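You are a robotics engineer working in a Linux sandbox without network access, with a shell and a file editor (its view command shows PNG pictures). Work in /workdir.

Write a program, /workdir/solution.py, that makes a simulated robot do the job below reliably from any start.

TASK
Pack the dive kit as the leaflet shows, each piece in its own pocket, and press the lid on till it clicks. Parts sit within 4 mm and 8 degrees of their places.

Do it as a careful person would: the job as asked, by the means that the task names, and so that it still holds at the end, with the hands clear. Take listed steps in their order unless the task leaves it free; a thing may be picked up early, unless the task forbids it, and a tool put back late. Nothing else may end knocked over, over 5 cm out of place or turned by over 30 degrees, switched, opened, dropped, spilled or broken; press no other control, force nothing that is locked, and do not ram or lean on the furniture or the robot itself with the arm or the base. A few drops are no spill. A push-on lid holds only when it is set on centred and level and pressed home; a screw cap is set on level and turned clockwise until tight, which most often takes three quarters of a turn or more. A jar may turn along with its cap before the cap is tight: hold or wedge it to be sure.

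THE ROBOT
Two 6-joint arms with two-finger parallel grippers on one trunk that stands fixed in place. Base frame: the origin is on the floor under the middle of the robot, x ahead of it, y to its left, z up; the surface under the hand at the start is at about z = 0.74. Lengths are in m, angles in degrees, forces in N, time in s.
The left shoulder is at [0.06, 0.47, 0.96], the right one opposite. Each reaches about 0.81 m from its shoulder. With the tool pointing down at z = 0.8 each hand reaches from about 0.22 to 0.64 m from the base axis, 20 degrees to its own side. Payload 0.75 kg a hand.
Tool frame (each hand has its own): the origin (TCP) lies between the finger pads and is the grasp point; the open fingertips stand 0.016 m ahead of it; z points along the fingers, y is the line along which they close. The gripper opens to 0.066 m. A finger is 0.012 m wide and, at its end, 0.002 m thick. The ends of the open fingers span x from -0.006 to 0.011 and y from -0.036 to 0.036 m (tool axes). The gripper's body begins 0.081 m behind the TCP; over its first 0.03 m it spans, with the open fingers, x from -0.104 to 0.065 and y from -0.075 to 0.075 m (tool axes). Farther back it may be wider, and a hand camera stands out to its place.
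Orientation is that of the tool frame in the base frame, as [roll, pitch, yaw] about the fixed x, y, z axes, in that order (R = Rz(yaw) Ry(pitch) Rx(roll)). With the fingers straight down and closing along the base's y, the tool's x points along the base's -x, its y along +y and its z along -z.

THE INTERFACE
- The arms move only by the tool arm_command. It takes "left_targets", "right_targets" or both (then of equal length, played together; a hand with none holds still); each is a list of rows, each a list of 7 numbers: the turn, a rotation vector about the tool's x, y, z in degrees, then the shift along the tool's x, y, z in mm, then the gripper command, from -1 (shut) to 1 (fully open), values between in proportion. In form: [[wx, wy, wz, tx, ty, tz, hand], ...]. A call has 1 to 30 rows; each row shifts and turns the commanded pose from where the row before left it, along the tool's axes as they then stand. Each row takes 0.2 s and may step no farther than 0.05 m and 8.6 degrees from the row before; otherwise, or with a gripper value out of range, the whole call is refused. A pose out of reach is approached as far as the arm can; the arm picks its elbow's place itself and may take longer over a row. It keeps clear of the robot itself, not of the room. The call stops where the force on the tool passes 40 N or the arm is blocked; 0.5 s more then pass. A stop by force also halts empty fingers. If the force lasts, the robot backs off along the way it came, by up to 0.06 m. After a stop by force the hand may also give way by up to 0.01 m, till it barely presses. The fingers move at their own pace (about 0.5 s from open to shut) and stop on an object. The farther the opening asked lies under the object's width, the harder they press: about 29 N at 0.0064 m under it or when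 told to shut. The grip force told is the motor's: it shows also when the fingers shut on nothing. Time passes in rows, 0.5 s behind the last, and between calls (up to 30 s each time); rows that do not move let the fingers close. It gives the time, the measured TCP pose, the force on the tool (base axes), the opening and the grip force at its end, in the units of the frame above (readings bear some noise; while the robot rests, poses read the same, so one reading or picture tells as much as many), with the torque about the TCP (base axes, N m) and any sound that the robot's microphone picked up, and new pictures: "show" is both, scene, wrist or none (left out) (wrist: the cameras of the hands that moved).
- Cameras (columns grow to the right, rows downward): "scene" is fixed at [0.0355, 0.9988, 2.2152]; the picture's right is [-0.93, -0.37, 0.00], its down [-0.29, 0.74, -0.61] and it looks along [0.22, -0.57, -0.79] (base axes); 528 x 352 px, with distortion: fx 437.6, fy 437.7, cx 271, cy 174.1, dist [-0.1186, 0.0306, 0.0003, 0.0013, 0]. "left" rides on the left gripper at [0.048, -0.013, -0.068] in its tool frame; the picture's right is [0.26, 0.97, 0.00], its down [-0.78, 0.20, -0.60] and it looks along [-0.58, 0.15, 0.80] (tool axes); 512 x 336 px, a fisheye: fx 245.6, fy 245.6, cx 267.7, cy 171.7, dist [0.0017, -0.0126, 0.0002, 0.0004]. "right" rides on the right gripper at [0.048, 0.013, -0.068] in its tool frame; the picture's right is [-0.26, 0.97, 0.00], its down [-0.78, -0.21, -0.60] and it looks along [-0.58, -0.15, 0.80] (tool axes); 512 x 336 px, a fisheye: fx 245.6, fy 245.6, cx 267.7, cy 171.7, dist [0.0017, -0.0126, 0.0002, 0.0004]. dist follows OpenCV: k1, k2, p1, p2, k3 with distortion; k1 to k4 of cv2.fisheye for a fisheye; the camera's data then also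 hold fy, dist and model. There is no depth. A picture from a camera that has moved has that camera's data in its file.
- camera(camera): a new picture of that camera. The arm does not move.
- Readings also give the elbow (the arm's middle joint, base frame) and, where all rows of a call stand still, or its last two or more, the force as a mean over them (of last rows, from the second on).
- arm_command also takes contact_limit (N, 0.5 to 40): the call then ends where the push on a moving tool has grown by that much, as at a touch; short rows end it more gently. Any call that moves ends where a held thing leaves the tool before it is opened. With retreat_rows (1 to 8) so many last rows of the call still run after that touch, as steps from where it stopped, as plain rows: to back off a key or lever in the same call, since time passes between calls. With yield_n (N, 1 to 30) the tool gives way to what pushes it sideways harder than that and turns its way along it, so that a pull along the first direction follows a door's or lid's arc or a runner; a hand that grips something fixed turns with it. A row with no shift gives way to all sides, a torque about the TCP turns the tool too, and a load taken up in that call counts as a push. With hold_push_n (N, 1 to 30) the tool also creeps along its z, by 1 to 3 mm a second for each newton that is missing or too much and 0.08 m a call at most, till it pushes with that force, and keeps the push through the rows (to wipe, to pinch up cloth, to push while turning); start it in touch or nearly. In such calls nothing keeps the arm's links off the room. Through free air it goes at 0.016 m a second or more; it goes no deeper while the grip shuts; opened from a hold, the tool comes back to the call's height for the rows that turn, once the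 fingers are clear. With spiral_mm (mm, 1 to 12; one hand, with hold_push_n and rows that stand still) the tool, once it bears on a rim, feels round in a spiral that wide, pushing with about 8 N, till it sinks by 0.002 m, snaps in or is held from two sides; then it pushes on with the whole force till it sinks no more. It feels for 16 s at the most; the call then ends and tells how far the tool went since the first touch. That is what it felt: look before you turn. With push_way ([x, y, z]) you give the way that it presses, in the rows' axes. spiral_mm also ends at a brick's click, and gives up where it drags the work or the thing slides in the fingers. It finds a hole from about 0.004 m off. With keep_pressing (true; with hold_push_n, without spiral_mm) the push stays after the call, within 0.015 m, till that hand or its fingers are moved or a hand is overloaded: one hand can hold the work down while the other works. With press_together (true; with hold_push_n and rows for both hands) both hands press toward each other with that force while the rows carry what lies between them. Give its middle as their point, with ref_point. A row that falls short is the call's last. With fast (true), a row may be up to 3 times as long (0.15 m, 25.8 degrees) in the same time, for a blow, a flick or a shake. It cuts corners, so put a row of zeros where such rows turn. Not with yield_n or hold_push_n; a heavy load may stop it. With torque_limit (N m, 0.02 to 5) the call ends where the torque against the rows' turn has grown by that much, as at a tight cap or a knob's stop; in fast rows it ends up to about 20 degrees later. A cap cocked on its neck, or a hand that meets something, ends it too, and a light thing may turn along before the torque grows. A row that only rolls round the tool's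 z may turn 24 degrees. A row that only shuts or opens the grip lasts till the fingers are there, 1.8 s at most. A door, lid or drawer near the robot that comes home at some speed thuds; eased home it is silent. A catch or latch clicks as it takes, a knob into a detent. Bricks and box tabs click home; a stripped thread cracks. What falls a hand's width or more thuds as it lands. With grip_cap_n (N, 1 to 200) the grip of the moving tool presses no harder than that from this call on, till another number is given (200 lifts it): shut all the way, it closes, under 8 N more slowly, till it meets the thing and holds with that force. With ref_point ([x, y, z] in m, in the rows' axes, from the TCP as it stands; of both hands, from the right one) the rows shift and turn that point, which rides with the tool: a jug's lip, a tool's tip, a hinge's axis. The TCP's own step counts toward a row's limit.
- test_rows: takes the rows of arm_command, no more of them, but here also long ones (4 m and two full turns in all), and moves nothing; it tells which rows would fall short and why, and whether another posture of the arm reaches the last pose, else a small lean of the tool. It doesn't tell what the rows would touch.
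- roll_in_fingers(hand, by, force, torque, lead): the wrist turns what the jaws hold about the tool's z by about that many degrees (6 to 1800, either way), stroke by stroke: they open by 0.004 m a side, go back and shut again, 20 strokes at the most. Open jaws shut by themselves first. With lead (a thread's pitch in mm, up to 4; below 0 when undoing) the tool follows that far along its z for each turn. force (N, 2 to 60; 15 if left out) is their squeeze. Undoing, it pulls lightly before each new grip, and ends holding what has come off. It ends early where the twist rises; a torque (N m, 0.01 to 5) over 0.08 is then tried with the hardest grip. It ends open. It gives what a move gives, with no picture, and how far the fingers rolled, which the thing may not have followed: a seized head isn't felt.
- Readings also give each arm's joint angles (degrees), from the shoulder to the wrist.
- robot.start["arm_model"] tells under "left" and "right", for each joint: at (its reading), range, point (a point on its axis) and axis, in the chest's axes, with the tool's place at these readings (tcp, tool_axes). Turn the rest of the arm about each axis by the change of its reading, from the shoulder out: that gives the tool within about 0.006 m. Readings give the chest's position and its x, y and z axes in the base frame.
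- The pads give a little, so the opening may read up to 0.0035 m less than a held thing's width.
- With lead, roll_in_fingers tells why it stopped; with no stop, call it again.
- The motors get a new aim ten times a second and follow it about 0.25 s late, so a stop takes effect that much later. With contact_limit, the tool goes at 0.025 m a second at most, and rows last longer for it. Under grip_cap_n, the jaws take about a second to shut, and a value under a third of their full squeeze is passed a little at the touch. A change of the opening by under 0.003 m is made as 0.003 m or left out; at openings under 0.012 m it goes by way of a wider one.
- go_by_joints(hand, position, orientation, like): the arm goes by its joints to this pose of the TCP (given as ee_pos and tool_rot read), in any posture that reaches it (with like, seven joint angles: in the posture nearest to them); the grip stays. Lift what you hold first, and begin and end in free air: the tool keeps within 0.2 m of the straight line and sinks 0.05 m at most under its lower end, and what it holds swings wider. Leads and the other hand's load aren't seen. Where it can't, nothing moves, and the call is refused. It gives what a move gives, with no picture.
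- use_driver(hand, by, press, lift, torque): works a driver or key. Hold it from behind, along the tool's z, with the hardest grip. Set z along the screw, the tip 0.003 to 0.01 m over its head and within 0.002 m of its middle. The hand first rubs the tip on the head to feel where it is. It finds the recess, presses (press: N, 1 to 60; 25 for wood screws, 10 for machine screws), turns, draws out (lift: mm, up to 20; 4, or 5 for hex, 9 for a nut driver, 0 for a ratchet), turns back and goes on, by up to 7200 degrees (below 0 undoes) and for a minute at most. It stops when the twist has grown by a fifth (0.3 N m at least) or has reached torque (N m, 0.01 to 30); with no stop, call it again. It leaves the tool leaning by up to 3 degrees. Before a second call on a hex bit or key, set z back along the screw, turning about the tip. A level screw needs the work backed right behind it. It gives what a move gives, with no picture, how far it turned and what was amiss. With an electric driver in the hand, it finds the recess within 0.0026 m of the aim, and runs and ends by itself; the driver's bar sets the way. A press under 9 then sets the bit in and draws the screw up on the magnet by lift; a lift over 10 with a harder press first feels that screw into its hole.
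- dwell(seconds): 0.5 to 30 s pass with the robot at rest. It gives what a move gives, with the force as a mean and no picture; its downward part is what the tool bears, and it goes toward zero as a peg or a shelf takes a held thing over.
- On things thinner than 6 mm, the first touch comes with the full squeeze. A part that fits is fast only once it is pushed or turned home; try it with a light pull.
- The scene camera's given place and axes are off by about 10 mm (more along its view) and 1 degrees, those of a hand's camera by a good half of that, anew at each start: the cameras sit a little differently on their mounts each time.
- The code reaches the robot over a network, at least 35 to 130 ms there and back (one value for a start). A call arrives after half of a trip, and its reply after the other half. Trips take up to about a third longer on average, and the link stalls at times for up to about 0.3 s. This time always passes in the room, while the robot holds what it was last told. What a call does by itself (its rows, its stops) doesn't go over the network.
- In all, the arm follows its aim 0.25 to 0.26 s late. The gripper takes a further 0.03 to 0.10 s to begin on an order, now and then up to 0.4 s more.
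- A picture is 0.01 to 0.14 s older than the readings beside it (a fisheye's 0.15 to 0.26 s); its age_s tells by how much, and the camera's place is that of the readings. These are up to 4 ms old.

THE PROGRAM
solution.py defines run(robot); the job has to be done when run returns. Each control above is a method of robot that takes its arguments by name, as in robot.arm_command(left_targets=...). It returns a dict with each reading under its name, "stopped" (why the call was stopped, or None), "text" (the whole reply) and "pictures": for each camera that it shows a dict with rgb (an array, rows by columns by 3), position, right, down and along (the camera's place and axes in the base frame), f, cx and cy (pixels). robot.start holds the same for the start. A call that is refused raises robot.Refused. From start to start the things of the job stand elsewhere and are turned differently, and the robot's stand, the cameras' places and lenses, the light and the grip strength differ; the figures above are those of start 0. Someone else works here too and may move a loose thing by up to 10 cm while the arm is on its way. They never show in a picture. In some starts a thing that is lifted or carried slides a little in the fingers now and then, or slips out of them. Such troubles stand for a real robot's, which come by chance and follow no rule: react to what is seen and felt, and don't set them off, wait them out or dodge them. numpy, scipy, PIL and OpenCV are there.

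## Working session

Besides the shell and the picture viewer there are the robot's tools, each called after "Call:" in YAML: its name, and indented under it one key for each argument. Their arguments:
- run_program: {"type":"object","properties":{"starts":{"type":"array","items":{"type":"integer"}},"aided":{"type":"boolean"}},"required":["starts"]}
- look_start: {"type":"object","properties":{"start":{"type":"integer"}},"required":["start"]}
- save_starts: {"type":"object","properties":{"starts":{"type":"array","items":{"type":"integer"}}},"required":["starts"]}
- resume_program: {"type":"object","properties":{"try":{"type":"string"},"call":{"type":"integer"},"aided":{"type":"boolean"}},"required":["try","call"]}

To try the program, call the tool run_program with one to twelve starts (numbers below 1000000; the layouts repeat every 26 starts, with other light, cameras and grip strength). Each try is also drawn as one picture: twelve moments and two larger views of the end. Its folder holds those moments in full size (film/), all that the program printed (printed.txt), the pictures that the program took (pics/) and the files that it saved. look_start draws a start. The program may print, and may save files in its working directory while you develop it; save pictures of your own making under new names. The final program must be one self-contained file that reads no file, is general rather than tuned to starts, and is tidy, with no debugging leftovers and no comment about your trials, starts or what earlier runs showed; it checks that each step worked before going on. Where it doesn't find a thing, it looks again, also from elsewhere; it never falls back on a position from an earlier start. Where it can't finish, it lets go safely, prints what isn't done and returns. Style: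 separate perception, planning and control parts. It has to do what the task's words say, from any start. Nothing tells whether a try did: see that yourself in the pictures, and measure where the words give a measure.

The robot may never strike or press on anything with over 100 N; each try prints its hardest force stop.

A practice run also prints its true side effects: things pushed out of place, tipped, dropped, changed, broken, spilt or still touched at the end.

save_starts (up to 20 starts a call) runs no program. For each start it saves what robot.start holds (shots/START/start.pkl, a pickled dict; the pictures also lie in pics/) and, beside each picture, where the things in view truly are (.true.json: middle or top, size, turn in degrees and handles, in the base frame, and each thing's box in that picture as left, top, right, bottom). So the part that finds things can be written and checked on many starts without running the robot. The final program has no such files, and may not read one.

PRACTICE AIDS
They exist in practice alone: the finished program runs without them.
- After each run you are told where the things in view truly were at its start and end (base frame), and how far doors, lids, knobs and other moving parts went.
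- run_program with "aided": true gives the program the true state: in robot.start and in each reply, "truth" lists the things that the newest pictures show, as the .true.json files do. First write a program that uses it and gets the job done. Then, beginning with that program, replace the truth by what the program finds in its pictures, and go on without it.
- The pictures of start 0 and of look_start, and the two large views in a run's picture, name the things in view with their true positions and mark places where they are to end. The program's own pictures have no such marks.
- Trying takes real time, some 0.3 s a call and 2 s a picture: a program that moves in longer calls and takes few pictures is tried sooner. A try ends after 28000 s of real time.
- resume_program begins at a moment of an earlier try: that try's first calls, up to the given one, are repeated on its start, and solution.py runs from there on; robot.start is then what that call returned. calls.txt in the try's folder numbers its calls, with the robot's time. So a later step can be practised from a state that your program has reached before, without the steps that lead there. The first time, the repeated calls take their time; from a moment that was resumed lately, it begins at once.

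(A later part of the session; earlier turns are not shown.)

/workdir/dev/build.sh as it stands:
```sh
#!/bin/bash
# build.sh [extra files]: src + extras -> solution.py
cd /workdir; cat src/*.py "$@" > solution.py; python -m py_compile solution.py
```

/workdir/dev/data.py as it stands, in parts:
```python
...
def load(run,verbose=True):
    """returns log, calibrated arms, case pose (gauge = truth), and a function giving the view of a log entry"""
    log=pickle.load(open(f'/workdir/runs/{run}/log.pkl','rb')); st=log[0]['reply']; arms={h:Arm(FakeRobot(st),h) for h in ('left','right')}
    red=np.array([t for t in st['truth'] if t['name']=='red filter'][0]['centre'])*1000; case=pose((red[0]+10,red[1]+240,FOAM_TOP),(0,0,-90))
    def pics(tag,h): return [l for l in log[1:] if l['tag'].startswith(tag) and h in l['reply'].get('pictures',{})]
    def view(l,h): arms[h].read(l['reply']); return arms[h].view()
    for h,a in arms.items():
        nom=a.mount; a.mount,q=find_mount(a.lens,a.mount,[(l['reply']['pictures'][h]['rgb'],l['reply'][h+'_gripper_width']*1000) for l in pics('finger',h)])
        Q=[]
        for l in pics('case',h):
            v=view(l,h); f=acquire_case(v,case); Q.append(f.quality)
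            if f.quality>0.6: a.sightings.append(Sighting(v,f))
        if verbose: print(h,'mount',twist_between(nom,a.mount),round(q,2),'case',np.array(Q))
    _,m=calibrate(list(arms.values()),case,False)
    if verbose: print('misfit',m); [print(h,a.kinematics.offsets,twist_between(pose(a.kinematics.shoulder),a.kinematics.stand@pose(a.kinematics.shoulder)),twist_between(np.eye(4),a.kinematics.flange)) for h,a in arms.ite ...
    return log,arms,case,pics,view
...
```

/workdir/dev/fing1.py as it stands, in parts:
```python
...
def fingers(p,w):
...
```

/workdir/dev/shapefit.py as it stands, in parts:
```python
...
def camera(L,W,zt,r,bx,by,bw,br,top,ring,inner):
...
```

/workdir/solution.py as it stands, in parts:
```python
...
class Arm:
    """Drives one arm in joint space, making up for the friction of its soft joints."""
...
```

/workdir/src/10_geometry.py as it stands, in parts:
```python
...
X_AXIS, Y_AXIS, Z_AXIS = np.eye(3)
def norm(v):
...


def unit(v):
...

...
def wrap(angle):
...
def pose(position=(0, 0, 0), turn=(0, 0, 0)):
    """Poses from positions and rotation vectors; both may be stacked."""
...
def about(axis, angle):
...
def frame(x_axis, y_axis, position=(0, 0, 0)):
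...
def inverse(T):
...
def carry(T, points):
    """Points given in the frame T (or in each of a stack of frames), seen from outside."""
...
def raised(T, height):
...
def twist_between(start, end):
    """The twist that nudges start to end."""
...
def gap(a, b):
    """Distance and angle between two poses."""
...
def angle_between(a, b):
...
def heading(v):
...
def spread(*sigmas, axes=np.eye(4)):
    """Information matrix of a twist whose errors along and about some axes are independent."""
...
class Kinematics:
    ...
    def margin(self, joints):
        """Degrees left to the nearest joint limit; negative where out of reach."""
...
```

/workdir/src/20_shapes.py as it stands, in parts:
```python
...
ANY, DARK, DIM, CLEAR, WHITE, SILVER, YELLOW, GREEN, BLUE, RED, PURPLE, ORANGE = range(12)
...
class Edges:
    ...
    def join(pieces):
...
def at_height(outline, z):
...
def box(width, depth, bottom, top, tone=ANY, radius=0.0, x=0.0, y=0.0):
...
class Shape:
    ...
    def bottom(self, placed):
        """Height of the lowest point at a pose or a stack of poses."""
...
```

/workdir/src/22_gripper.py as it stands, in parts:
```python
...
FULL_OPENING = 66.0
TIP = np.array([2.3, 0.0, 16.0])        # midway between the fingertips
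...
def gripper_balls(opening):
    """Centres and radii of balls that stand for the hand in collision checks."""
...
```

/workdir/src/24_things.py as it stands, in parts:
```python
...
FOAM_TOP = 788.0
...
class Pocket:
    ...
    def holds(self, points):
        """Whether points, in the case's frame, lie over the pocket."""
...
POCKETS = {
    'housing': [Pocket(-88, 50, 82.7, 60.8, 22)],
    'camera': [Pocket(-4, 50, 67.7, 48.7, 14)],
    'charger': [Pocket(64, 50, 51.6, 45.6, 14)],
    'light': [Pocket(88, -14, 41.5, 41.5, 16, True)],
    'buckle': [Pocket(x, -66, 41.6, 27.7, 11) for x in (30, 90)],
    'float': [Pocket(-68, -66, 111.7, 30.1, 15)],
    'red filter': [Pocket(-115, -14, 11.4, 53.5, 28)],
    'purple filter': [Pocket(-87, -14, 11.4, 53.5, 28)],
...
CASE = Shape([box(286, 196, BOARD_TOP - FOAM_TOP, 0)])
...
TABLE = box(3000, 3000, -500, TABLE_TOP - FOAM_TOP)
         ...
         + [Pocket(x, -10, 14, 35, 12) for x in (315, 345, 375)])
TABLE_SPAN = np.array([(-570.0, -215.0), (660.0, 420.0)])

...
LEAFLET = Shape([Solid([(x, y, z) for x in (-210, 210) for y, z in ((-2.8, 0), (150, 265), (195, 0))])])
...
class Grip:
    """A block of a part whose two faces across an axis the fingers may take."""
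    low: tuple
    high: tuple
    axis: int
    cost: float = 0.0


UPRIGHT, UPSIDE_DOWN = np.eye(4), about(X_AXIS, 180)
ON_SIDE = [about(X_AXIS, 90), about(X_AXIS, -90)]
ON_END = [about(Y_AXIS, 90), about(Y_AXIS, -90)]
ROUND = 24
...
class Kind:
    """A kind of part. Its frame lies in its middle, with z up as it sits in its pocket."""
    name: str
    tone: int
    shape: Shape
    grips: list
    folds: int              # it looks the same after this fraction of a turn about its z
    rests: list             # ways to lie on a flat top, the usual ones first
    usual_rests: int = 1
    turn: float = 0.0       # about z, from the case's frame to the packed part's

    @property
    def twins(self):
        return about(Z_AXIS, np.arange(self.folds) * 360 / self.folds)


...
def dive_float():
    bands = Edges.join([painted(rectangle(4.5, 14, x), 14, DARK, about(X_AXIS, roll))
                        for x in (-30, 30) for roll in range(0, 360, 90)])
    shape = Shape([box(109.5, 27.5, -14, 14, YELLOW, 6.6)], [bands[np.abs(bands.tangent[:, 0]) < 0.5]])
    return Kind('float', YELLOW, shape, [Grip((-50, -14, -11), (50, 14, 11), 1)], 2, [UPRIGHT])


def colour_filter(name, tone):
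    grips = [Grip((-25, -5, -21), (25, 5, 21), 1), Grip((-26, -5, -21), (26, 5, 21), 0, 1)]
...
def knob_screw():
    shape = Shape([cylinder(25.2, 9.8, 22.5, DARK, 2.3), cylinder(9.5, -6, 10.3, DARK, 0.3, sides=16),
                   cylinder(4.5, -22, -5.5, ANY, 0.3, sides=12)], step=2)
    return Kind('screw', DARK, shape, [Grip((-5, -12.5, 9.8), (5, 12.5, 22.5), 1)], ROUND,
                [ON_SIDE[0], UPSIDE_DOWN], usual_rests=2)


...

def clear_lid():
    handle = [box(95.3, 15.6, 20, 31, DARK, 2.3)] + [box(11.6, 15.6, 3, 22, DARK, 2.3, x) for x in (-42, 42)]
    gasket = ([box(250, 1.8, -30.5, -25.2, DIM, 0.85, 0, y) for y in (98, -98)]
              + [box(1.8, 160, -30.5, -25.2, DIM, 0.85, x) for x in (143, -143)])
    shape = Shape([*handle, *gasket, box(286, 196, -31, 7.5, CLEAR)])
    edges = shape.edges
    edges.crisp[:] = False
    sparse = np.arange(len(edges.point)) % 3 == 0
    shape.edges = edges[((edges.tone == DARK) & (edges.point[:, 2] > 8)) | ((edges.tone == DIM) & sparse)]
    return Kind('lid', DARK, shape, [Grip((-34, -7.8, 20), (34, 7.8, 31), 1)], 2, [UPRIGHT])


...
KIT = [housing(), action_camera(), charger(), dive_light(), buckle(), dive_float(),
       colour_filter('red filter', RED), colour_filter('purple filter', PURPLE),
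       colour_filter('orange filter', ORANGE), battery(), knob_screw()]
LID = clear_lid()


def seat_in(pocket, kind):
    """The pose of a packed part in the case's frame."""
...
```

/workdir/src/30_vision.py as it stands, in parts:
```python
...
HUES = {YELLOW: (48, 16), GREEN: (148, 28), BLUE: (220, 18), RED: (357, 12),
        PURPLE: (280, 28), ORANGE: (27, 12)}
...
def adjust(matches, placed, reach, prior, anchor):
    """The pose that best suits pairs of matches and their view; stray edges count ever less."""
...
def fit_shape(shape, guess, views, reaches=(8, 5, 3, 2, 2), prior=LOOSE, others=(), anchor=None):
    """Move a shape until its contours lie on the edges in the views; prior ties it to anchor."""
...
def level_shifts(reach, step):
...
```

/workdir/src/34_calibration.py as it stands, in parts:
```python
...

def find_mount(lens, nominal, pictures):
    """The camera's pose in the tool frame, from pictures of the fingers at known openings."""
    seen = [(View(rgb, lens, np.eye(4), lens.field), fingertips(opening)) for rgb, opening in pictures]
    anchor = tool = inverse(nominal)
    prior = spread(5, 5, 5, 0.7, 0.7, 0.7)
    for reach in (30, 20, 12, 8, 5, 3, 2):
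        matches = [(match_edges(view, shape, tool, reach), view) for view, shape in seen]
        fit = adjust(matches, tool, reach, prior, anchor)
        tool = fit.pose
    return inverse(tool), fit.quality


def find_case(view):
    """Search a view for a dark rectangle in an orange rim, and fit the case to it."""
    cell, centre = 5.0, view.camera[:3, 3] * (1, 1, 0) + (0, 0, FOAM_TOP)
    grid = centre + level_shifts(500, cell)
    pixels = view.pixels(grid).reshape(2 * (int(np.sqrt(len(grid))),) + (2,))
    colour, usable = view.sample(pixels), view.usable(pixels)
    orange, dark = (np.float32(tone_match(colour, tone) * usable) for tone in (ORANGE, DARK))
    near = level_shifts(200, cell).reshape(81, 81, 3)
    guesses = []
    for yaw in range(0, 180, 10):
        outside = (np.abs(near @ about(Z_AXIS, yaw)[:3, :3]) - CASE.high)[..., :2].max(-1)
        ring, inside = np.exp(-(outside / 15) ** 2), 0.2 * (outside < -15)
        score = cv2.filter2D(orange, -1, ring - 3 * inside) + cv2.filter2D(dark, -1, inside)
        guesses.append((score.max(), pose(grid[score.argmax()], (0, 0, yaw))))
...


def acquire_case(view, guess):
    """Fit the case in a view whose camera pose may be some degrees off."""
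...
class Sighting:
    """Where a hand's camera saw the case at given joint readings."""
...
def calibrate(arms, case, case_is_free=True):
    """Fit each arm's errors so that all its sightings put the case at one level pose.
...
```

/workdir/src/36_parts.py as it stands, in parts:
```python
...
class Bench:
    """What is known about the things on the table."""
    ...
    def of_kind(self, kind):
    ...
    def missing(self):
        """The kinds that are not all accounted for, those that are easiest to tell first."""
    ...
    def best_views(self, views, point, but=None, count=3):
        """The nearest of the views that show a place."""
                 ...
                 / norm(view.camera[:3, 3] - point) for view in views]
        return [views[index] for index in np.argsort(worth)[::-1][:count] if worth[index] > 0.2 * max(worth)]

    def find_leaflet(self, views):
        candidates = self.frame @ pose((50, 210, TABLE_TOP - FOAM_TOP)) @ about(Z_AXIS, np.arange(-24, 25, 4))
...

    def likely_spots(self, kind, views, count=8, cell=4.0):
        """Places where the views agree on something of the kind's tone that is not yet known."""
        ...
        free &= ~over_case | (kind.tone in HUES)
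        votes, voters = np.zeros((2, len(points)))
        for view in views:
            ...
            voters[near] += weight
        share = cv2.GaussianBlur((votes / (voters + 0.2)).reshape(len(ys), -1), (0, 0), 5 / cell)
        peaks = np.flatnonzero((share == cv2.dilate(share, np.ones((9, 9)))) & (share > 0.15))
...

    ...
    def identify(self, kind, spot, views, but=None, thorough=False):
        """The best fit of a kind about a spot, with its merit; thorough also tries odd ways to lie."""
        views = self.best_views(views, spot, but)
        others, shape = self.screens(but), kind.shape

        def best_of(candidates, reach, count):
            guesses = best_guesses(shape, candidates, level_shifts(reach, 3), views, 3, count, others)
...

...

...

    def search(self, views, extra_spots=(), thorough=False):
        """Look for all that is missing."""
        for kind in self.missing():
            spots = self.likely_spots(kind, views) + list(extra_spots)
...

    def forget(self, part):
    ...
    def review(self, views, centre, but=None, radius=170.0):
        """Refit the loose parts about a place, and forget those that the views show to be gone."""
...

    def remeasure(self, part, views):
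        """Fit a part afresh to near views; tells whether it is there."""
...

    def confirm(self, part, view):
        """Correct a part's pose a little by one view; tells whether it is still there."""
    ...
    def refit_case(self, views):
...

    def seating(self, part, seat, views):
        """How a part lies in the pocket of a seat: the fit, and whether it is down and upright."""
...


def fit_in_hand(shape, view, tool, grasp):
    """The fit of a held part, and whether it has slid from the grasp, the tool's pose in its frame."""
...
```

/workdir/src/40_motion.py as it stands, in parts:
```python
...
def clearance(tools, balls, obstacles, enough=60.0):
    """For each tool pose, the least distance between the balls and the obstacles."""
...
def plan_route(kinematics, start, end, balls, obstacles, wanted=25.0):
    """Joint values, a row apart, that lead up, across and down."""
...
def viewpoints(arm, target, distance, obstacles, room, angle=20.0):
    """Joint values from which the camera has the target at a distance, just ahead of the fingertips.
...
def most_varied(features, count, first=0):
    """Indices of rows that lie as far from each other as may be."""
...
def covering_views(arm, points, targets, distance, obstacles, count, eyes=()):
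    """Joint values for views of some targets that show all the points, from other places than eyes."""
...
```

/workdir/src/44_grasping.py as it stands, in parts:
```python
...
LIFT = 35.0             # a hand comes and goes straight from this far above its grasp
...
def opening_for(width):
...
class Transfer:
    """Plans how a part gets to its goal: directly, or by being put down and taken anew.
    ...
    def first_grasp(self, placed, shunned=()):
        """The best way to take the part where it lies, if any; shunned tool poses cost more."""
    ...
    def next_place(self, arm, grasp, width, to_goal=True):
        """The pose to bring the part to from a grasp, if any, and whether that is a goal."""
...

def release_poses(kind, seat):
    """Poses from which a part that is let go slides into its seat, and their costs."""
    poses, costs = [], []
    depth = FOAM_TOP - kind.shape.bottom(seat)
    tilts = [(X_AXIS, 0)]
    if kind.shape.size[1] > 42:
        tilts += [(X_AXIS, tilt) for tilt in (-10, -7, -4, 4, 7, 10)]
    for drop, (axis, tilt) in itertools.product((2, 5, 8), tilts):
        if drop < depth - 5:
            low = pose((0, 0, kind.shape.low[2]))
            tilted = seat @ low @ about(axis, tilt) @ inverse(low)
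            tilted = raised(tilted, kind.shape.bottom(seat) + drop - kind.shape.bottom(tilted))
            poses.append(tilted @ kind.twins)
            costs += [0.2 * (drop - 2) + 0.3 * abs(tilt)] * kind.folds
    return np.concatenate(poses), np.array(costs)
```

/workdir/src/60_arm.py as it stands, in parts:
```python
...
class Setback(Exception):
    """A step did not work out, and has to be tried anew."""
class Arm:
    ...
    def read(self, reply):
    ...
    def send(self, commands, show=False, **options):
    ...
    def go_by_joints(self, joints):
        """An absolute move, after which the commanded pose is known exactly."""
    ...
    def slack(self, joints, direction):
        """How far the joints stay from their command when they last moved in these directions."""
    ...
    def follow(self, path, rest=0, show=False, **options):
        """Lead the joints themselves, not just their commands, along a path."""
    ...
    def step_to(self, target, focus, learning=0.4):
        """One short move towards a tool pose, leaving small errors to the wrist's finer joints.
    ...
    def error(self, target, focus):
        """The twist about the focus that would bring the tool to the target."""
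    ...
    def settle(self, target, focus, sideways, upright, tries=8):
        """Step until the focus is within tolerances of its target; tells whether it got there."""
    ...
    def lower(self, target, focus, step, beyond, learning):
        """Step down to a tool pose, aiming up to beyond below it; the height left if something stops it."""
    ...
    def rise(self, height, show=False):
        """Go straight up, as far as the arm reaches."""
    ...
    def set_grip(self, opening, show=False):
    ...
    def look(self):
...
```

```bash
cd /workdir; python - <<'E'
p='/workdir/src/36_parts.py'; s=open(p).read()
a=s.index('    def seating(self'); b=s.index('def fit_in_hand')
s=s[:a]+'''    def check_seat(self, part, seat, views):
        """Fit a part that ought to be at a seat in the case, and note whether it is."""
        case = self.refit_case(views)
        seats = case @ seat @ part.kind.twins
        others = [(body, case if body is CASE else placed) for body, placed in self.screens(part)]
        fit = fit_shape(part.kind.shape, seats[gap(seats, part.pose)[1].argmin()], views, (8, 5, 3, 2, 2),
                        spread(1.5, 1.5, 2, 3, 3, 3), others)
        part.pose = self.case @ inverse(case) @ fit.pose
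        part.packed = fit.quality > 0.45 and self.at_seat(part, seat)
        return fit

    def at_seat(self, part, seat):
        distances, angles = gap(self.case @ seat @ part.kind.twins, part.pose)
        return distances[0] < 2.8 and angles.min() < 10 and angle_between(part.pose[:3, 2], Z_AXIS) < 5.5


'''+s[b:]
open(p,'w').write(s)
p='/workdir/src/24_things.py'; s=open(p).read()
s=s.replace('''    turn: float = 0.0       # about z, from the case's frame to the packed part's
''','''    turn: float = 0.0       # about z, from the case's frame to the packed part's
    lead: float = 0.0       # length of a thin end that enters the pocket ahead of the snug part
    weight: float = 0.0     # in N, where it is enough to bend the arm
''')
s=s.replace("[ON_SIDE[0], UPSIDE_DOWN], usual_rests=2)","[ON_SIDE[0], UPSIDE_DOWN], usual_rests=2, lead=16)")
s=s.replace("1)], 2, [UPRIGHT])\n\n\n# The kit","1)], 2, [UPRIGHT], weight=4.5)\n\n\n# The kit")
s=s.replace('''LID = clear_lid()
''','''LID = clear_lid()
LID_SEAT = pose((0, 0, 25))
''')
s=s.replace("TABLE_SPAN = np.array([(-570.0, -215.0), (660.0, 420.0)])","TABLE_SPAN = np.array([(-470.0, -215.0), (660.0, 360.0)])")
open(p,'w').write(s)
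p='/workdir/src/44_grasping.py'; s=open(p).read()
a=s.index('def release_poses')
s=s[:a]+'''def release_poses(kind, seat):
    """Poses from which a part that is let go slides into its seat, and their costs."""
    depth = FOAM_TOP - kind.shape.bottom(seat)
    drops = [0] if kind.lead or kind is LID else [drop for drop in (0, 3, 6, 9) if drop < depth - 5]
    tilts = (0, -4, 4, -7, 7, -10, 10) if 42 < kind.shape.size[1] < 100 else (0,)
    foot = pose((0, 0, kind.shape.low[2]))
    poses, costs = [], []
    for drop, tilt in itertools.product(drops, tilts):
        tilted = seat @ foot @ about(X_AXIS, tilt) @ inverse(foot)
        poses.append(raised(tilted, kind.shape.bottom(seat) + drop - kind.shape.bottom(tilted)) @ kind.twins)
        costs += [0.15 * drop + 0.3 * abs(tilt)] * kind.folds
    return np.concatenate(poses), np.array(costs)


def squared_up(grasp, planned):
    """A grasp as reached, after the shutting fingers have centred the part and turned it square."""
    x, _, z, lean, swing, _ = twist_between(np.eye(4), inverse(planned @ pose(TIP)) @ grasp @ pose(TIP))
    return planned @ pose(TIP) @ pose((x, 0, z), (np.clip(lean, -3, 3), swing, 0)) @ pose(-TIP)
'''
open(p,'w').write(s)
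E
cat > src/64_worker.py <<'E'


# ======================================================================
# Control: looking, picking and placing
# ======================================================================

@dataclass
class Hold:
    """A part in a hand."""
    part: Part
    arm: Arm
    grasp: np.ndarray       # the tool's pose in the part's frame, as taken or as last slid to
    width: float
    origin: np.ndarray      # the tool's pose when it took the part


class Worker:
    """Moves one arm at a time among the things on the table."""

    LOOK_OUTS = [(500, 0), (500, 160), (500, -160), (380, 0)]

    def __init__(self, robot):
        self.arms = [Arm(robot, side) for side in ('left', 'right')]
        self.bench = Bench(pose((*self.LOOK_OUTS[0], FOAM_TOP), (0, 0, -90)))
        self.active, self.hold = None, None
        self.surveyed_from = []

    def travel(self, arm, joints, opening=None, show=False):
        """Go round all known things to some joint values, with the other arm parked."""
        if self.active not in (None, arm):
            self.park()
        self.active = arm
        obstacles = self.bench.obstacles(self.hold and self.hold.part)
        centres, radii = gripper_balls(opening or arm.opening)
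        if opening:
            if clearance(arm.tool[None], (centres, radii), obstacles)[0] < 8:
                arm.rise(30)
            arm.grip = opening
        if self.hold:
            held, sizes = self.hold.part.kind.shape.balls
            centres, radii = np.vstack([centres, carry(inverse(self.hold.grasp), held)]), np.append(radii, sizes)
        route = plan_route(arm.kinematics, arm.joints, joints, (centres, radii), obstacles)
        arm.follow(route, rest=3 if show else 0, show=show)
        return arm.view() if show else None

    def hover(self, arm, tool, opening=None):
        """Go to just above a tool pose and look."""
        joints = arm.kinematics.joints(tool)
        if np.isnan(joints).any():
            raise Setback('the place is out of reach')
        view = self.travel(arm, joints, opening, show=True)
        arm.go_by_joints(arm.command)
        return view

    def park(self):
        if self.active:
            self.travel(self.active, self.active.home, FULL_OPENING)
            self.active = None

    def tour(self, arm, stops):
        stops = list(stops)
        while stops:
            nearest = np.abs(np.array(stops) - arm.joints).max(1).argmin()
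            yield self.travel(arm, stops.pop(nearest), FULL_OPENING, show=True)

    def get_ready(self):
        """Calibrate the cameras and the arms, and find the case; returns the views of it."""
        for arm in self.arms:
            arm.go_by_joints(arm.home)
            pictures = []
            for opening in (16.0, 40.0, FULL_OPENING):
                arm.set_grip(opening, show=True)
                pictures.append((arm.reply['pictures'][arm.side]['rgb'], arm.opening))
            arm.mount, arm.finger_masks = find_mount(arm.lens, arm.mount, pictures), {}
        taken = [(arm, view) for arm in self.arms for view in self.sight_case(arm)]
        case, misfits = calibrate(self.arms, self.bench.case)
        for arm, some in zip(self.arms, np.split(misfits, [len(self.arms[0].sightings)])):
            arm.sightings = [sighting for sighting, misfit in zip(arm.sightings, some)
                             if misfit < max(3.0, 2.5 * np.median(some))]
        self.bench = Bench(calibrate(self.arms, case)[0])
        for arm, view in taken:
            view.camera = arm.kinematics.tool(view.joints) @ arm.mount
        return [view for _, view in taken]

    def sight_case(self, arm):
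        """Look out for the case, then see it from many postures of one arm."""
        def note(view, fit):
            if fit.quality > 0.6:
                arm.sightings.append(Sighting(view, fit))
                level = pose((*fit.pose[:2, 3], FOAM_TOP), (0, 0, heading(fit.pose[:3, 0])))
                self.bench = Bench(calibrate([arm], level)[0])

        for x, y in self.LOOK_OUTS:
            stops = viewpoints(arm, np.array([x, y, FOAM_TOP]), 300, self.bench.obstacles(), 59.0)
            if len(stops) and not arm.sightings:
                upright = arm.kinematics.tool(stops)[:, 2, 2]
                view, = self.tour(arm, [stops[(np.abs(stops[:, 5]) / 90 + 3 * upright).argmin()]])
                note(view, find_case(view))
        if not arm.sightings:
            raise Setback('the case is nowhere to be seen')
        target = self.bench.case[:3, 3] - 25 * arm.kinematics.sign * Y_AXIS
        stops = np.vstack([viewpoints(arm, target, distance, self.bench.obstacles(), 59.0, 24.0)
                           for distance in (170, 230)])
        views = []
        for view in self.tour(arm, stops[most_varied(stops * (3, 3, 2, 1, 1, 0.5), 9)]):
            note(view, acquire_case(view, self.bench.case))
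            views.append(view)
        return views

    def survey(self, distance):
        """Views of the whole table, from other places than last time."""
        points = self.bench.open_ground(25.0, 12.0)
        across = carry(inverse(self.bench.frame), points)[:, 0]
        views = []
        for arm, side, count in zip(self.arms, (across < 60, across > -60), (4, 8)):
            targets = points[side][most_varied(points[side], 3 * count)]
            stops = covering_views(arm, points[side], targets, distance, self.bench.obstacles() + [self.ceiling()],
                                   count, self.surveyed_from)
            views += self.tour(arm, stops)
        self.surveyed_from = [view.camera[:3, 3] for view in views]
        return views

    def ceiling(self):
        """A body that stands for whatever may be on the table unseen."""
        return TABLE, raised(self.bench.frame, 60.0)

    def inspect(self, place, radius=20.0, distance=150.0, count=2):
        """Views of the surroundings of a place, by the arm that is best placed for them."""
        obstacles = self.bench.obstacles() + [self.ceiling()] * bool(self.bench.missing())
        arm = max(self.arms, key=lambda arm: 25 * (arm is self.active) + min(
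            60, len(viewpoints(arm, place, 1.25 * distance, obstacles, 33.0))))
        points = place + level_shifts(radius, radius / 3)
        targets = [place] if radius < 50 else place + level_shifts(radius / 2, radius / 2)
        return list(self.tour(arm, covering_views(arm, points, targets, distance, obstacles, count)))

    def pick(self, part, pickup):
        """Take a part and lift it."""
        arm, bench, width = pickup.arm, self.bench, pickup.width
        tool = part.pose @ pickup.tool
        way_up = unit(Z_AXIS - tool[2, 1] * tool[:3, 1])
        view = self.hover(arm, pose(LIFT * way_up) @ tool, opening_for(width))
        if not bench.confirm(part, view):
            raise Setback(f'the {part.kind.name} is not where it was')
        tool = part.pose @ pickup.tool
        for height in (22, 13, 6, 2, 0):
            arm.step_to(pose(height * way_up) @ tool, TIP)
            if arm.error(pose(height * way_up) @ tool, TIP)[2] < -9:
                raise Setback(f'the fingers met something on their way to the {part.kind.name}')
        arm.settle(tool, TIP, 1.0, 1.5, tries=4)
        arm.set_grip(max(width - 10, 0))
        if not -3.0 < arm.opening - width < 1.5:
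            raise Setback(f'the fingers did not get hold of the {part.kind.name}')
        self.hold = Hold(part, arm, squared_up(inverse(part.pose) @ arm.tool, pickup.grasp), width, arm.tool)
        arm.load = part.kind.weight
        arm.rise(LIFT, show=True)
        self.check_hold(arm.view())

    def check_hold(self, view):
        """Update the held part's pose from a view; tells whether it has slid in the fingers."""
        hold = self.hold
        if hold.arm.opening < hold.width - 5:
            raise Setback(f'the {hold.part.kind.name} slipped out of the fingers')
        fit, slid = fit_in_hand(hold.part.kind.shape, view, hold.arm.tool, hold.grasp)
        hold.part.pose = fit.pose
        if slid:
            hold.grasp = inverse(fit.pose) @ hold.arm.tool
        return slid

    def bring_over(self, target):
        """Carry the held part to just above a pose; the view from there, unless the part slid."""
        view = self.hover(self.hold.arm, raised(target @ self.hold.grasp, LIFT))
        return None if self.check_hold(view) else view

    def aim(self, target):
        """The tool pose that puts the held part at a pose, and its snug end in the tool's frame."""
        part, arm = self.hold.part, self.hold.arm
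        tool = target @ inverse(part.pose) @ arm.tool
        end = np.append(target[:2, 3], part.kind.shape.bottom(target) + part.kind.lead)
        return tool, carry(inverse(tool), end)

    def put_down(self, site):
        tool, focus = self.aim(site)
        self.hold.arm.lower(raised(tool, 3.0), focus, 9, 0, 0.4)
        if self.hold.arm.lower(tool, focus, 3, 3, 0.0) > 6:
            raise Setback(f'the {self.hold.part.kind.name} met something on its way down')
        self.hold.part.pose = site
        self.let_go()

    def insert(self, goal, view, offset):
        """One try to get the held part down to a pose in the case; tells whether it went in."""
        arm, kind = self.hold.arm, self.hold.part.kind
        goal = self.bench.refit_case([view]) @ pose(offset) @ inverse(self.bench.case) @ goal
        tool, focus = self.aim(goal)
        rim = FOAM_TOP - kind.shape.bottom(goal) - kind.lead
        arm.lower(raised(tool, rim + 4), focus, 6, 0, 0.4)
        arm.settle(raised(tool, rim + 2.5), focus, 0.4, 1.3)
        left = arm.lower(tool, focus, 4, 6, 0.0)
        if kind.lead and left < 3:
            arm.settle(raised(tool, left), TIP, 0.5, 3.0, tries=4)
        if left > (3 if kind.lead else max(rim - 6, 2)):
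            return False
        self.hold.part.pose = goal
        return True

    def let_go(self, rise=True):
        arm = self.hold.arm
        arm.load = 0.0
        arm.follow([arm.joints])
        opening, self.hold = opening_for(self.hold.width), None
        arm.set_grip(opening)
        if rise:
            arm.rise(LIFT, show=True)

    def put_back(self):
        """Set the held part down where it was taken from."""
        arm, part, origin = self.hold.arm, self.hold.part, self.hold.origin
        self.hover(arm, raised(origin, LIFT))
        arm.lower(origin, TIP, 5, 3, 0.0)
        part.pose = arm.tool @ inverse(self.hold.grasp)
        self.let_go()

    def press_lid(self, arm, lid):
        """With a finger on either side of the handle, press ever harder; tells whether it clicked."""
        clicks = arm.clicks
        arm.set_grip(30.0)
        tool = raised(arm.tool, lid.pose[2, 3] + LID_PLATE - carry(arm.tool, TIP)[2])
        arm.lower(tool, TIP, 5, 3, 0.0)
        touch = arm.joints
        for push in range(8, 39, 5):
            if arm.clicks == clicks:
                arm.load = -push
                arm.send([touch - arm.slack(touch, np.eye(6)[1])] * 4)
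        arm.load = 0.0
        arm.rise(LIFT + 15)
        return arm.clicks > clicks

    def recover(self):
        """After a setback, get the hand clear of the work and find out what it holds."""
        arm, hold = self.active, self.hold
        if arm is None:
            return
        arm.load = max(arm.load, 0.0)
        arm.go_by_joints(arm.joints - arm.slack(arm.joints, 0))
        if hold:
            arm.set_grip(arm.grip)
            hold.part.pose = arm.tool @ inverse(hold.grasp)
            if arm.opening < hold.width - 5:
                hold.part.pose[2, 3] = self.bench.level(hold.part.pose[None, :3, 3])[0] + 10
                self.bench.forget(hold.part)
                self.hold, arm.load = None, 0.0
        elif arm.grip < arm.opening - 2:
            arm.set_grip(opening_for(arm.opening))
        if carry(arm.tool, TIP)[2] < FOAM_TOP + 50:
            arm.rise(LIFT)
E
cat > src/70_job.py <<'E'


# ======================================================================
# The job
# ======================================================================

class Job:
    """Packs the parts in the leaflet's order, checks them all, and closes the case."""

    ATTEMPTS = 10
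    OFFSETS = [(0, 0, 0), (0, 0, 0), (1.5, 0, 0), (-1.5, 0, 0), (0, 1.5, 0), (0, -1.5, 0)]

    def __init__(self, robot):
        self.worker = Worker(robot)
        self.seats = [(kind, seat_in(pocket, kind)) for kind in KIT for pocket in POCKETS[kind.name]]
        self.packed = [None] * len(self.seats)
        self.closed = False

    @property
    def bench(self):
        return self.worker.bench

    def undone(self):
        return [index for index, part in enumerate(self.packed) if not (part and part.packed)]

    def run(self):
        views = self.worker.get_ready()
        self.bench.find_leaflet(views)
        self.survey(280.0, views)
        for _ in range(3):
            for index in self.undone():
                self.packed[index] = self.fit(*self.seats[index])
            self.check_kit()
            if not self.undone():
                self.closed = self.fit(LID, LID_SEAT) is not None
                return

    def survey(self, distance, views=()):
        views = self.worker.survey(distance) + list(views)
        if self.bench.leaflet[0] is not LEAFLET:
            self.bench.find_leaflet(views)
        self.bench.review(views, self.bench.case[:3, 3], radius=np.inf)
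        for thorough in (False, True):
            self.bench.search(views, thorough=thorough)
        self.bench.lost = []

    def account(self, views):
        """Find what has gone missing: in the views at hand, about its last place, or anywhere."""
        bench = self.bench
        bench.search(views)
        for place in list(bench.lost):
            if bench.missing():
                views = self.worker.inspect(place, radius=110.0, distance=230.0, count=3)
                bench.review(views, place)
                bench.search(views)
                bench.search(views, [place], thorough=True)
        if bench.missing():
            self.survey(230.0)
        bench.lost = []

    def locate(self, kind, seat, skips):
        """A loose part of a kind, freshly measured: the nearest to a seat, but for some skips."""
        bench = self.bench
        for _ in range(4):
            if bench.lost or all(part.packed for part in bench.of_kind(kind)):
                self.account([])
            loose = sorted((part for part in bench.of_kind(kind) if not part.packed),
                           key=lambda part: gap(part.pose, bench.case @ seat)[0])
            if not loose:
                break
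            part = loose[skips % len(loose)]
            views = self.worker.inspect(carry(part.pose, kind.grips[0].middle))
            if not bench.remeasure(part, views):
                bench.forget(part)
            bench.review(views, part.pose[:3, 3], part)
            if bench.lost:
                self.account(views)
            if part in bench.parts:
                return part
        raise Setback(f'the {kind.name} cannot be found')

    def fit(self, kind, seat):
        """Get a part of a kind into a seat in the case; the part, if that worked."""
        worker, bench = self.worker, self.bench
        shunned, skips = [], 0
        for _ in range(self.ATTEMPTS):
            try:
                part = worker.hold.part if worker.hold else self.locate(kind, seat, skips)
                if kind is not LID and not worker.hold and bench.at_seat(part, seat):
                    part.packed = True
                    return part
                transfer = Transfer(kind, *release_poses(kind, bench.case @ seat), worker.arms,
                                    bench.frame, bench.obstacles(part))
                if not worker.hold:
                    pickup = transfer.first_grasp(part.pose, shunned)
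                    if pickup is None:
                        skips += 1
                        raise Setback(f'no hand can take the {kind.name}')
                    shunned.append(part.pose @ pickup.tool)
                    worker.pick(part, pickup)
                    shunned.pop()
                if self.deliver(transfer) and self.finish(part, seat):
                    return part
            except Setback as setback:
                print(f'Setback: {setback}')
                self.recover()
        self.empty_hands()
        return None

    def deliver(self, transfer):
        """Bring the held part to its goal or to a place for a new grasp; tells if it is at the goal."""
        worker, offsets = self.worker, list(self.OFFSETS)
        for _ in range(len(offsets) + 4):
            hold = worker.hold
            target, is_goal = transfer.next_place(hold.arm, hold.grasp, hold.width, bool(offsets))
            if target is None:
                break
            view = worker.bring_over(target)
            if view and not is_goal:
                worker.put_down(target)
                return False
            if view and worker.insert(target, view, offsets.pop(0)):
                return True
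        worker.put_back()
        return False

    def finish(self, part, seat):
        """Let go of a part that is in its place; tells whether it then sits as it should."""
        worker, arm = self.worker, self.worker.hold.arm
        worker.let_go(rise=part.kind is not LID)
        if part.kind is LID:
            return worker.press_lid(arm, part)
        self.bench.check_seat(part, seat, [arm.view()])
        return part.packed

    def check_kit(self):
        """Look over the case again, and mark what no longer sits right as loose."""
        views = self.worker.inspect(self.bench.case[:3, 3], radius=120.0, distance=190.0, count=4)
        self.bench.case = self.bench.refit_case(views)
        for part, (_, seat) in zip(self.packed, self.seats):
            if part in self.bench.parts and part.packed:
                self.bench.check_seat(part, seat, self.bench.best_views(views, part.pose[:3, 3], part) or views)

    def recover(self):
        for _ in range(3):
            try:
                return self.worker.recover()
            except Setback as setback:
                print(f'Setback: {setback}')

    def empty_hands(self):
        for _ in range(2):
            try:
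                if self.worker.hold:
                    self.worker.put_back()
            except Setback:
                self.recover()

    def report(self):
        names = [self.seats[index][0].name for index in self.undone()]
        if names:
            print('Not packed:', ', '.join(names))
        print('The kit is packed and the lid has clicked home.' if self.closed else 'The lid is not on.')


def run(robot):
    job = Job(robot)
    try:
        job.run()
        job.worker.park()
    except Setback as setback:
        print(f'Stopped: {setback}')
        job.recover()
        job.empty_hands()
    job.report()
E
python - <<'E'
p='/workdir/src/24_things.py'; s=open(p).read()
s=s.replace('''    axis: int
    cost: float = 0.0
''','''    axis: int
    cost: float = 0.0

    @property
    def middle(self):
        return np.mean([self.low, self.high], 0)
''')
s=s.replace("LID_SEAT = pose((0, 0, 25))\n","")
s=s.replace("def clear_lid():","LID_PLATE = 7.5                 # the top of the lid's plate, in the lid's frame\nLID_SEAT = pose((0, 0, 25))     # the lid as it lies on the case, before it is pressed home\n\n\ndef clear_lid():")
s=s.replace("box(286, 196, -31, 7.5, CLEAR)","box(286, 196, -31, LID_PLATE, CLEAR)")
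open(p,'w').write(s)
p='/workdir/src/34_calibration.py'; s=open(p).read()
s=s.replace('''        fit = adjust(matches, tool, reach, prior, anchor)
        tool = fit.pose
    return inverse(tool), fit.quality''','''        tool = adjust(matches, tool, reach, prior, anchor).pose
    return inverse(tool)''')
open(p,'w').write(s)
p='/workdir/dev/data.py'; s=open(p).read()
s=s.replace("a.mount,q=find_mount(","q=0; a.mount=find_mount(")
open(p,'w').write(s)
p='/workdir/src/36_parts.py'; s=open(p).read()
a=s.index('    def likely_spots'); b=s.index('        votes, voters')
s=s[:a]+'''    def ground(self, cell, height):
        """A grid of points at a height over the table's tops, and which are clear of all known things."""
        xs, ys = (np.arange(low, high, cell) for low, high in TABLE_SPAN.T)
        points = carry(self.frame, at_height(np.dstack(np.meshgrid(xs, ys)).reshape(-1, 2), -1.0))
        over_case = CASE.distance(carry(inverse(self.case), points)) < 0
        points[:, 2] = np.where(over_case, FOAM_TOP, self.level(points)) + height
        free = np.all([body.distance(carry(inverse(placed), points)) > 3 for body, placed in self.screens()], 0)
        return points, free, over_case, (len(ys), len(xs))

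    def open_ground(self, cell, height):
        points, free, over_case, _ = self.ground(cell, height)
        return points[free & ~over_case]

    def likely_spots(self, kind, views, count=8, cell=4.0):
        """Places where the views agree on something of the kind's tone that is not yet known."""
        height = kind.shape.size[2] - 6 if kind is LID else 12.0
        points, free, over_case, size = self.ground(cell, height)
        free &= ~over_case | (kind.tone in HUES)
        screens = self.screens()
'''+s[b:]
s=s.replace(".reshape(len(ys), -1)",".reshape(size)")
s=s.replace('''        return [views[index] for index in np.argsort(worth)[::-1][:count] if worth[index] > 0.2 * max(worth)]''','''        return [views[index] for index in np.argsort(worth)[::-1][:count] if worth[index] > 0.2 * max(worth)]''')
s=s.replace('''        views = self.best_views(views, spot, but)
        others, shape''','''        views = self.best_views(views, spot, but)
        if not views:
            return 0.0, None
        others, shape''')
s=s.replace('''        """Look for all that is missing."""
        for kind in self.missing():''','''        """Look for all that is missing."""
        for kind in self.missing() if views else ():''')
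open(p,'w').write(s)
E
cat > dev/trace.py <<'E'


import pickle, time, traceback, functools, sys
np.set_printoptions(suppress=True, precision=1, linewidth=200)
KN={k.name:k for k in KIT+[LID]}
def kind_of(name): return ([k for n,k in KN.items() if n in name]+[None])[0]
class Recorder:
    def __init__(s, robot):
        s.robot=robot; s.start=robot.start; s.Refused=robot.Refused; s.log=[dict(name='start',kw={},reply=robot.start,tag='start')]; s.tag=[]; s.truth=robot.start.get('truth',[]); s.marks=[]; s.t0=time.time(); s.wait=0
    def __getattr__(s, name):
        if name.startswith('__'): raise AttributeError(name)
        def call(**kw):
            t=time.time()
            try: r=getattr(s.robot,name)(**kw)
            except s.Refused as e: say('REFUSED',name,e); s.log.append(dict(name=name,kw=kw,reply=None,tag='refused')); raise
            s.wait+=time.time()-t
            s.log.append(dict(name=name,kw=kw,reply=dict(r),tag='/'.join(s.tag)))
            if r.get('pictures') and 'truth' in r: s.truth=r['truth']
            if r['stopped']: say('STOPPED',r['stopped'])
            for l in r['text'].split('\n'):
                if l.startswith('heard'): say('HEARD',l)
            return r
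        return call
REC=None; JOB=None; GAUGE=np.eye(4); OUT=open('trace.txt','w')
def say(*a):
    print('%4d'%(len(REC.log)-1),*a,file=OUT,flush=True)
def vs(kind,P):
    T=[t for t in REC.truth if kind_of(t['name']) is kind]
    if not T or P is None: return '-'
    P=GAUGE@P; t=min(T,key=lambda t:norm(np.array(t['centre'])*1000-P[:3,3])); e=P[:3,3]-np.array(t['centre'])*1000; tl=angle_between(P[:3,2],Z_AXIS)
    dy=wrap(kind.folds*(heading(P[:3,0])-t['yaw']))/kind.folds if kind.folds<ROUND and t['tilt']<45 else 0
    return 'err%s yaw%.1f tilt%.0f/%d%s'%(e,dy,tl,t['tilt'],' <<<' if norm(e)>3 or abs(dy)>4 or abs(tl-t['tilt'])>5 else '')
def loc(P): return carry(inverse(JOB.bench.frame),P[:3,3]).round(0).astype(int)
def hook(owner,name,after=None,before=None):
    f=owner[name] if isinstance(owner,dict) else getattr(owner,name)
    def g(*a,**k):
        REC.tag.append(name); t=time.time(); w=REC.wait
        try:
            if before: before(*a,**k)
            r=f(*a,**k)
        finally: REC.tag.pop()
        if after: after(r,time.time()-t-(REC.wait-w),*a,**k)
        return r
    if isinstance(owner,dict): owner[name]=g
    else: setattr(owner,name,g)
def snapshot(label):
    w=JOB.worker; b=w.bench
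    REC.marks.append(dict(call=len(REC.log)-1,label=label,frame=b.frame,case=b.case,leaflet=(b.leaflet[0] is LEAFLET,b.leaflet[1]),parts=[(p.kind.name,p.pose.copy(),p.packed,p.quality) for p in b.parts],
        packed=[b.parts.index(p) if p in b.parts else None for p in JOB.packed],active=w.active and w.active.side,gauge=GAUGE,hold=w.hold and (b.parts.index(w.hold.part),w.hold.grasp,w.hold.width,w.hold.origin),
        arms={a.side:dict(mount=a.mount,offsets=a.kinematics.offsets,stand=a.kinematics.stand,flange=a.kinematics.flange,command=a.command.copy(),trim=a.trim.copy(),grip=a.grip) for a in w.arms}))
def ready(r,dt,w):
    global GAUGE
    red=[t for t in REC.start.get('truth',[]) if t['name']=='red filter']
    if red: GAUGE=pose(np.array(red[0]['centre'])*1000+[10,240,14],(0,0,-90))@inverse(w.bench.case)
    say('ready %.0fs'%dt,[len(a.sightings) for a in w.arms],'case',w.bench.case[:3,3],'gauge',twist_between(w.bench.case,GAUGE@w.bench.case),[a.kinematics.offsets for a in w.arms]); snapshot('ready')
def searched(r,dt,b,views,*a,**k):
    new=[p for p in b.parts if not hasattr(p,'told')]
    if new or dt>1: say('search %.0fs'%dt,len(views),'views',k,'missing',[k.name for k in b.missing()])
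    for p in new:
        p.told=True; REC_truth=REC.truth
        if len(views)>8: REC.truth=list({(t['name'],tuple(t['centre'])):t for l in REC.log for t in (l['reply'] or {}).get('truth',[])}.values())
        say('   found',p.kind.name,'%.2f'%p.quality,loc(p.pose),vs(p.kind,p.pose)); REC.truth=REC_truth
    snapshot('search')
def install():
    hook(Worker,'get_ready',ready); hook(Worker,'survey'); hook(Worker,'inspect'); hook(Worker,'sight_case'); hook(Worker,'put_down'); hook(Worker,'let_go'); hook(Worker,'recover',lambda r,dt,w:say('recovered; holding',bool(w.hold)))
    hook(Worker,'put_back',before=lambda w:say('PUT BACK'))
    hook(globals(),'find_case',lambda r,dt,v:say('find_case q%.2f %.1fs'%(r.quality,dt),r.pose[:3,3]))
    hook(Bench,'find_leaflet',lambda r,dt,b,v:say('leaflet',r,loc(b.leaflet[1]),'%.0f'%heading((inverse(b.frame)@b.leaflet[1])[:3,0])))
    hook(Bench,'search',searched); hook(Bench,'forget',lambda r,dt,b,p:say('FORGET',p.kind.name,loc(p.pose),vs(p.kind,p.pose)))
    hook(Bench,'remeasure',lambda r,dt,b,p,v:(say('  seen',r,'%.2f %.0fs'%(p.quality,dt),loc(p.pose),vs(p.kind,p.pose)),snapshot('seen')))
    hook(Bench,'confirm',lambda r,dt,b,p,v:say('  confirm',r,vs(p.kind,p.pose)))
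    hook(Bench,'check_seat',lambda r,dt,b,p,seat,v:say('  seat',p.kind.name,p.packed,'q%.2f'%r.quality,'off',(p.pose-b.case@seat)[:3,3],vs(p.kind,p.pose)))
    hook(Job,'fit',lambda r,dt,j,k,s:say('  done' if r else '  FAILED','cpu %.0fs clock %.0f real %.0f'%(dt,[l for l in REC.log if l['reply']][-1]['reply']['clock'],time.time()-REC.t0)),lambda j,k,s:(say('==',k.name),snapshot('fit '+k.name)))
    hook(Job,'check_kit',before=lambda j:(say('== check'),snapshot('check')))
    hook(Worker,'pick',before=lambda w,p,k:say('  pick',k.arm.side,'w%.0f tilt%.0f margin%.0f'%(k.width,angle_between((p.pose@k.tool)[:3,2],-Z_AXIS),k.arm.kinematics.margin(k.arm.kinematics.joints(p.pose@k.tool))),'tip',carry(k.tool,TIP),'LEAN' if gap(k.tool,k.grasp)[1]>1 else ''))
    def inhand(r,dt,shape,view,tool,grasp):
        h=JOB.worker.hold; say('    hand q%.2f shown%.2f'%(r[0].quality,r[0].shown),'SLID' if r[1] else '','w%.1f'%(h.arm.opening-h.width),twist_between(inverse(grasp),inverse(tool)@r[0].pose),vs(h.part.kind,r[0].pose)); snapshot('hand')
    hook(globals(),'fit_in_hand',inhand)
    hook(Worker,'bring_over',before=lambda w,t:say('  to',loc(t),'tilt%.0f/%.0f'%(angle_between(t[:3,2],Z_AXIS),angle_between((t@w.hold.grasp)[:3,2],-Z_AXIS))))
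    hook(Worker,'insert',lambda r,dt,w,g,v,o:say('    insert',r,o))
    hook(Worker,'press_lid',lambda r,dt,w,a,l:say('    press',r))
    hook(Arm,'lower',lambda r,dt,a,t,f,step,beyond,l:beyond and say('    lower left %.1f'%r,a.error(t,f)))
    hook(Arm,'settle',lambda r,dt,a,t,f,s,u,**k:r or say('    unsettled',a.error(t,f)))
_run=run; _Job=Job; _print=print
def print(*a,**k):
    if 'file' not in k: say('PRINT',*a)
    _print(*a,**k)
def run(robot):
    global REC
    REC=Recorder(robot); init=Job.__init__
    def newinit(s,r):
        global JOB
        init(s,r); JOB=s
        if 'RESUME' in globals(): RESUME(s)
    Job.__init__=newinit; install()
    try: _run(REC)
    except Exception: say(traceback.format_exc()); _print('CRASH',traceback.format_exc()[-300:])
    finally: pickle.dump((REC.log,REC.marks),open('log.pkl','wb'))
E
cat > dev/surveyonly.py <<'E'
def _only(self):
    views = self.worker.get_ready()
    self.bench.find_leaflet(views)
    self.survey(280.0, views)
Job.run=_only
E
dev/build.sh dev/trace.py dev/surveyonly.py && echo ok
```

```text
ok
```

Call:
run_program:
  starts: [6,17]
  aided: true

```text
start 6: the program ran to its end; ended at 193 s after 46 calls; force stops 0; side effects: none; picture: runs/016_start6/film.png
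truly, at the start (base frame, m): silver housing middle [0.669, -0.184, 0.766], turned -93.0 degrees; kit camera middle [0.336, -0.159, 0.763], turned 161.0 degrees; twin charger middle [0.624, -0.433, 0.762], turned -136.0 degrees; yellow float middle [0.362, -0.299, 0.762], turned -31.0 degrees; green dive light middle [0.437, -0.527, 0.755], turned -74.0 degrees; blue buckle middle [0.344, -0.546, 0.753], turned 37.0 degrees; blue buckle middle [0.645, -0.268, 0.761], turned -161.0 degrees; red filter middle [0.5, -0.21, 0.774], turned 0.0 degrees; purple filter middle [0.5, -0.24, 0.774], turned 0.0 degrees; orange filter middle [0.5, -0.18, 0.774], turned 0.0 degrees; white battery middle [0.551, -0.317, 0.765], turned 98.0 degrees; white battery middle [0.448, -0.328, 0.765], turned 134.0 degrees; white battery middle [0.5, -0.345, 0.769], turned 0.0 degrees; black knob screw middle [0.408, -0.191, 0.761], turned -112.0 degrees; black knob screw middle [0.567, -0.175, 0.761], turned 30.0 degrees; clear case lid middle [0.523, 0.341, 0.779], turned 179.0 degrees
truly, at the end (base frame, m): silver housing middle [0.669, -0.184, 0.766], turned -93.0 degrees; kit camera middle [0.336, -0.159, 0.763], turned 161.0 degrees; twin charger middle [0.624, -0.433, 0.762], turned -136.0 degrees; yellow float middle [0.362, -0.299, 0.762], turned -31.0 degrees; green dive light middle [0.437, -0.527, 0.755], turned -74.0 degrees; blue buckle middle [0.344, -0.546, 0.753], turned 37.0 degrees; blue buckle middle [0.645, -0.268, 0.761], turned -161.0 degrees; red filter middle [0.5, -0.21, 0.774], turned 0.0 degrees; purple filter middle [0.5, -0.24, 0.774], turned 0.0 degrees; orange filter middle [0.5, -0.18, 0.774], turned 0.0 degrees; white battery middle [0.551, -0.317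, 0.765], turned 98.0 degrees; white battery middle [0.448, -0.328, 0.765], turned 134.0 degrees; white battery middle [0.5, -0.345, 0.769], turned 0.0 degrees; black knob screw middle [0.408, -0.191, 0.761], turned -112.0 degrees; black knob screw middle [0.567, -0.175, 0.761], turned 30.0 degrees; clear case lid middle [0.523, 0.341, 0.779], turned 179.0 degrees
Not packed: housing, camera, charger, light, buckle, buckle, float, red filter, purple filter, orange filter, battery, battery, battery, screw, screw
The lid is not on.

start 17: the program ran to its end; ended at 203 s after 47 calls; force stops 0; side effects: none; picture: runs/016_start17/film.png
truly, at the start (base frame, m): silver housing middle [0.58, -0.224, 0.768], turned -166.0 degrees; kit camera middle [0.588, -0.369, 0.763], turned 36.0 degrees; twin charger middle [0.576, -0.471, 0.762], turned -21.0 degrees; yellow float middle [0.362, -0.277, 0.762], turned 71.0 degrees; green dive light middle [0.475, -0.591, 0.755], turned -36.0 degrees; blue buckle middle [0.588, -0.553, 0.753], turned -132.0 degrees; blue buckle middle [0.32, -0.398, 0.761], turned -129.0 degrees; red filter middle [0.45, -0.26, 0.774], turned 0.0 degrees; purple filter middle [0.45, -0.29, 0.774], turned 0.0 degrees; orange filter middle [0.45, -0.23, 0.774], turned 0.0 degrees; white battery middle [0.275, -0.518, 0.757], turned -18.0 degrees; white battery middle [0.45, -0.365, 0.769], turned 0.0 degrees; white battery middle [0.481, -0.45, 0.753], turned 1.0 degrees; black knob screw middle [0.49, -0.51, 0.761], turned 105.0 degrees; black knob screw middle [0.276, -0.308, 0.761], turned 17.0 degrees; clear case lid middle [0.415, 0.296, 0.779], turned -8.0 degrees
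truly, at the end (base frame, m): silver housing middle [0.58, -0.224, 0.768], turned -166.0 degrees; kit camera middle [0.588, -0.369, 0.763], turned 36.0 degrees; twin charger middle [0.576, -0.471, 0.762], turned -21.0 degrees; yellow float middle [0.362, -0.277, 0.762], turned 71.0 degrees; green dive light middle [0.475, -0.591, 0.755], turned -36.0 degrees; blue buckle middle [0.588, -0.553, 0.753], turned -132.0 degrees; blue buckle middle [0.32, -0.398, 0.761], turned -129.0 degrees; red filter middle [0.45, -0.26, 0.774], turned 0.0 degrees; purple filter middle [0.45, -0.29, 0.774], turned 0.0 degrees; orange filter middle [0.45, -0.23, 0.774], turned 0.0 degrees; white battery middle [0.275, -0.518, 0.757], turned -18.0 degrees; white battery middle [0.45, -0.365, 0.769], turned 0.0 degrees; white battery middle [0.481, -0.45, 0.753], turned 1.0 degrees; black knob screw middle [0.49, -0.51, 0.761], turned 105.0 degrees; black knob screw middle [0.276, -0.308, 0.761], turned 17.0 degrees; clear case lid middle [0.415, 0.296, 0.779], turned -8.0 degrees
Not packed: housing, camera, charger, light, buckle, buckle, float, red filter, purple filter, orange filter, battery, battery, battery, screw, screw
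The lid is not on.
```

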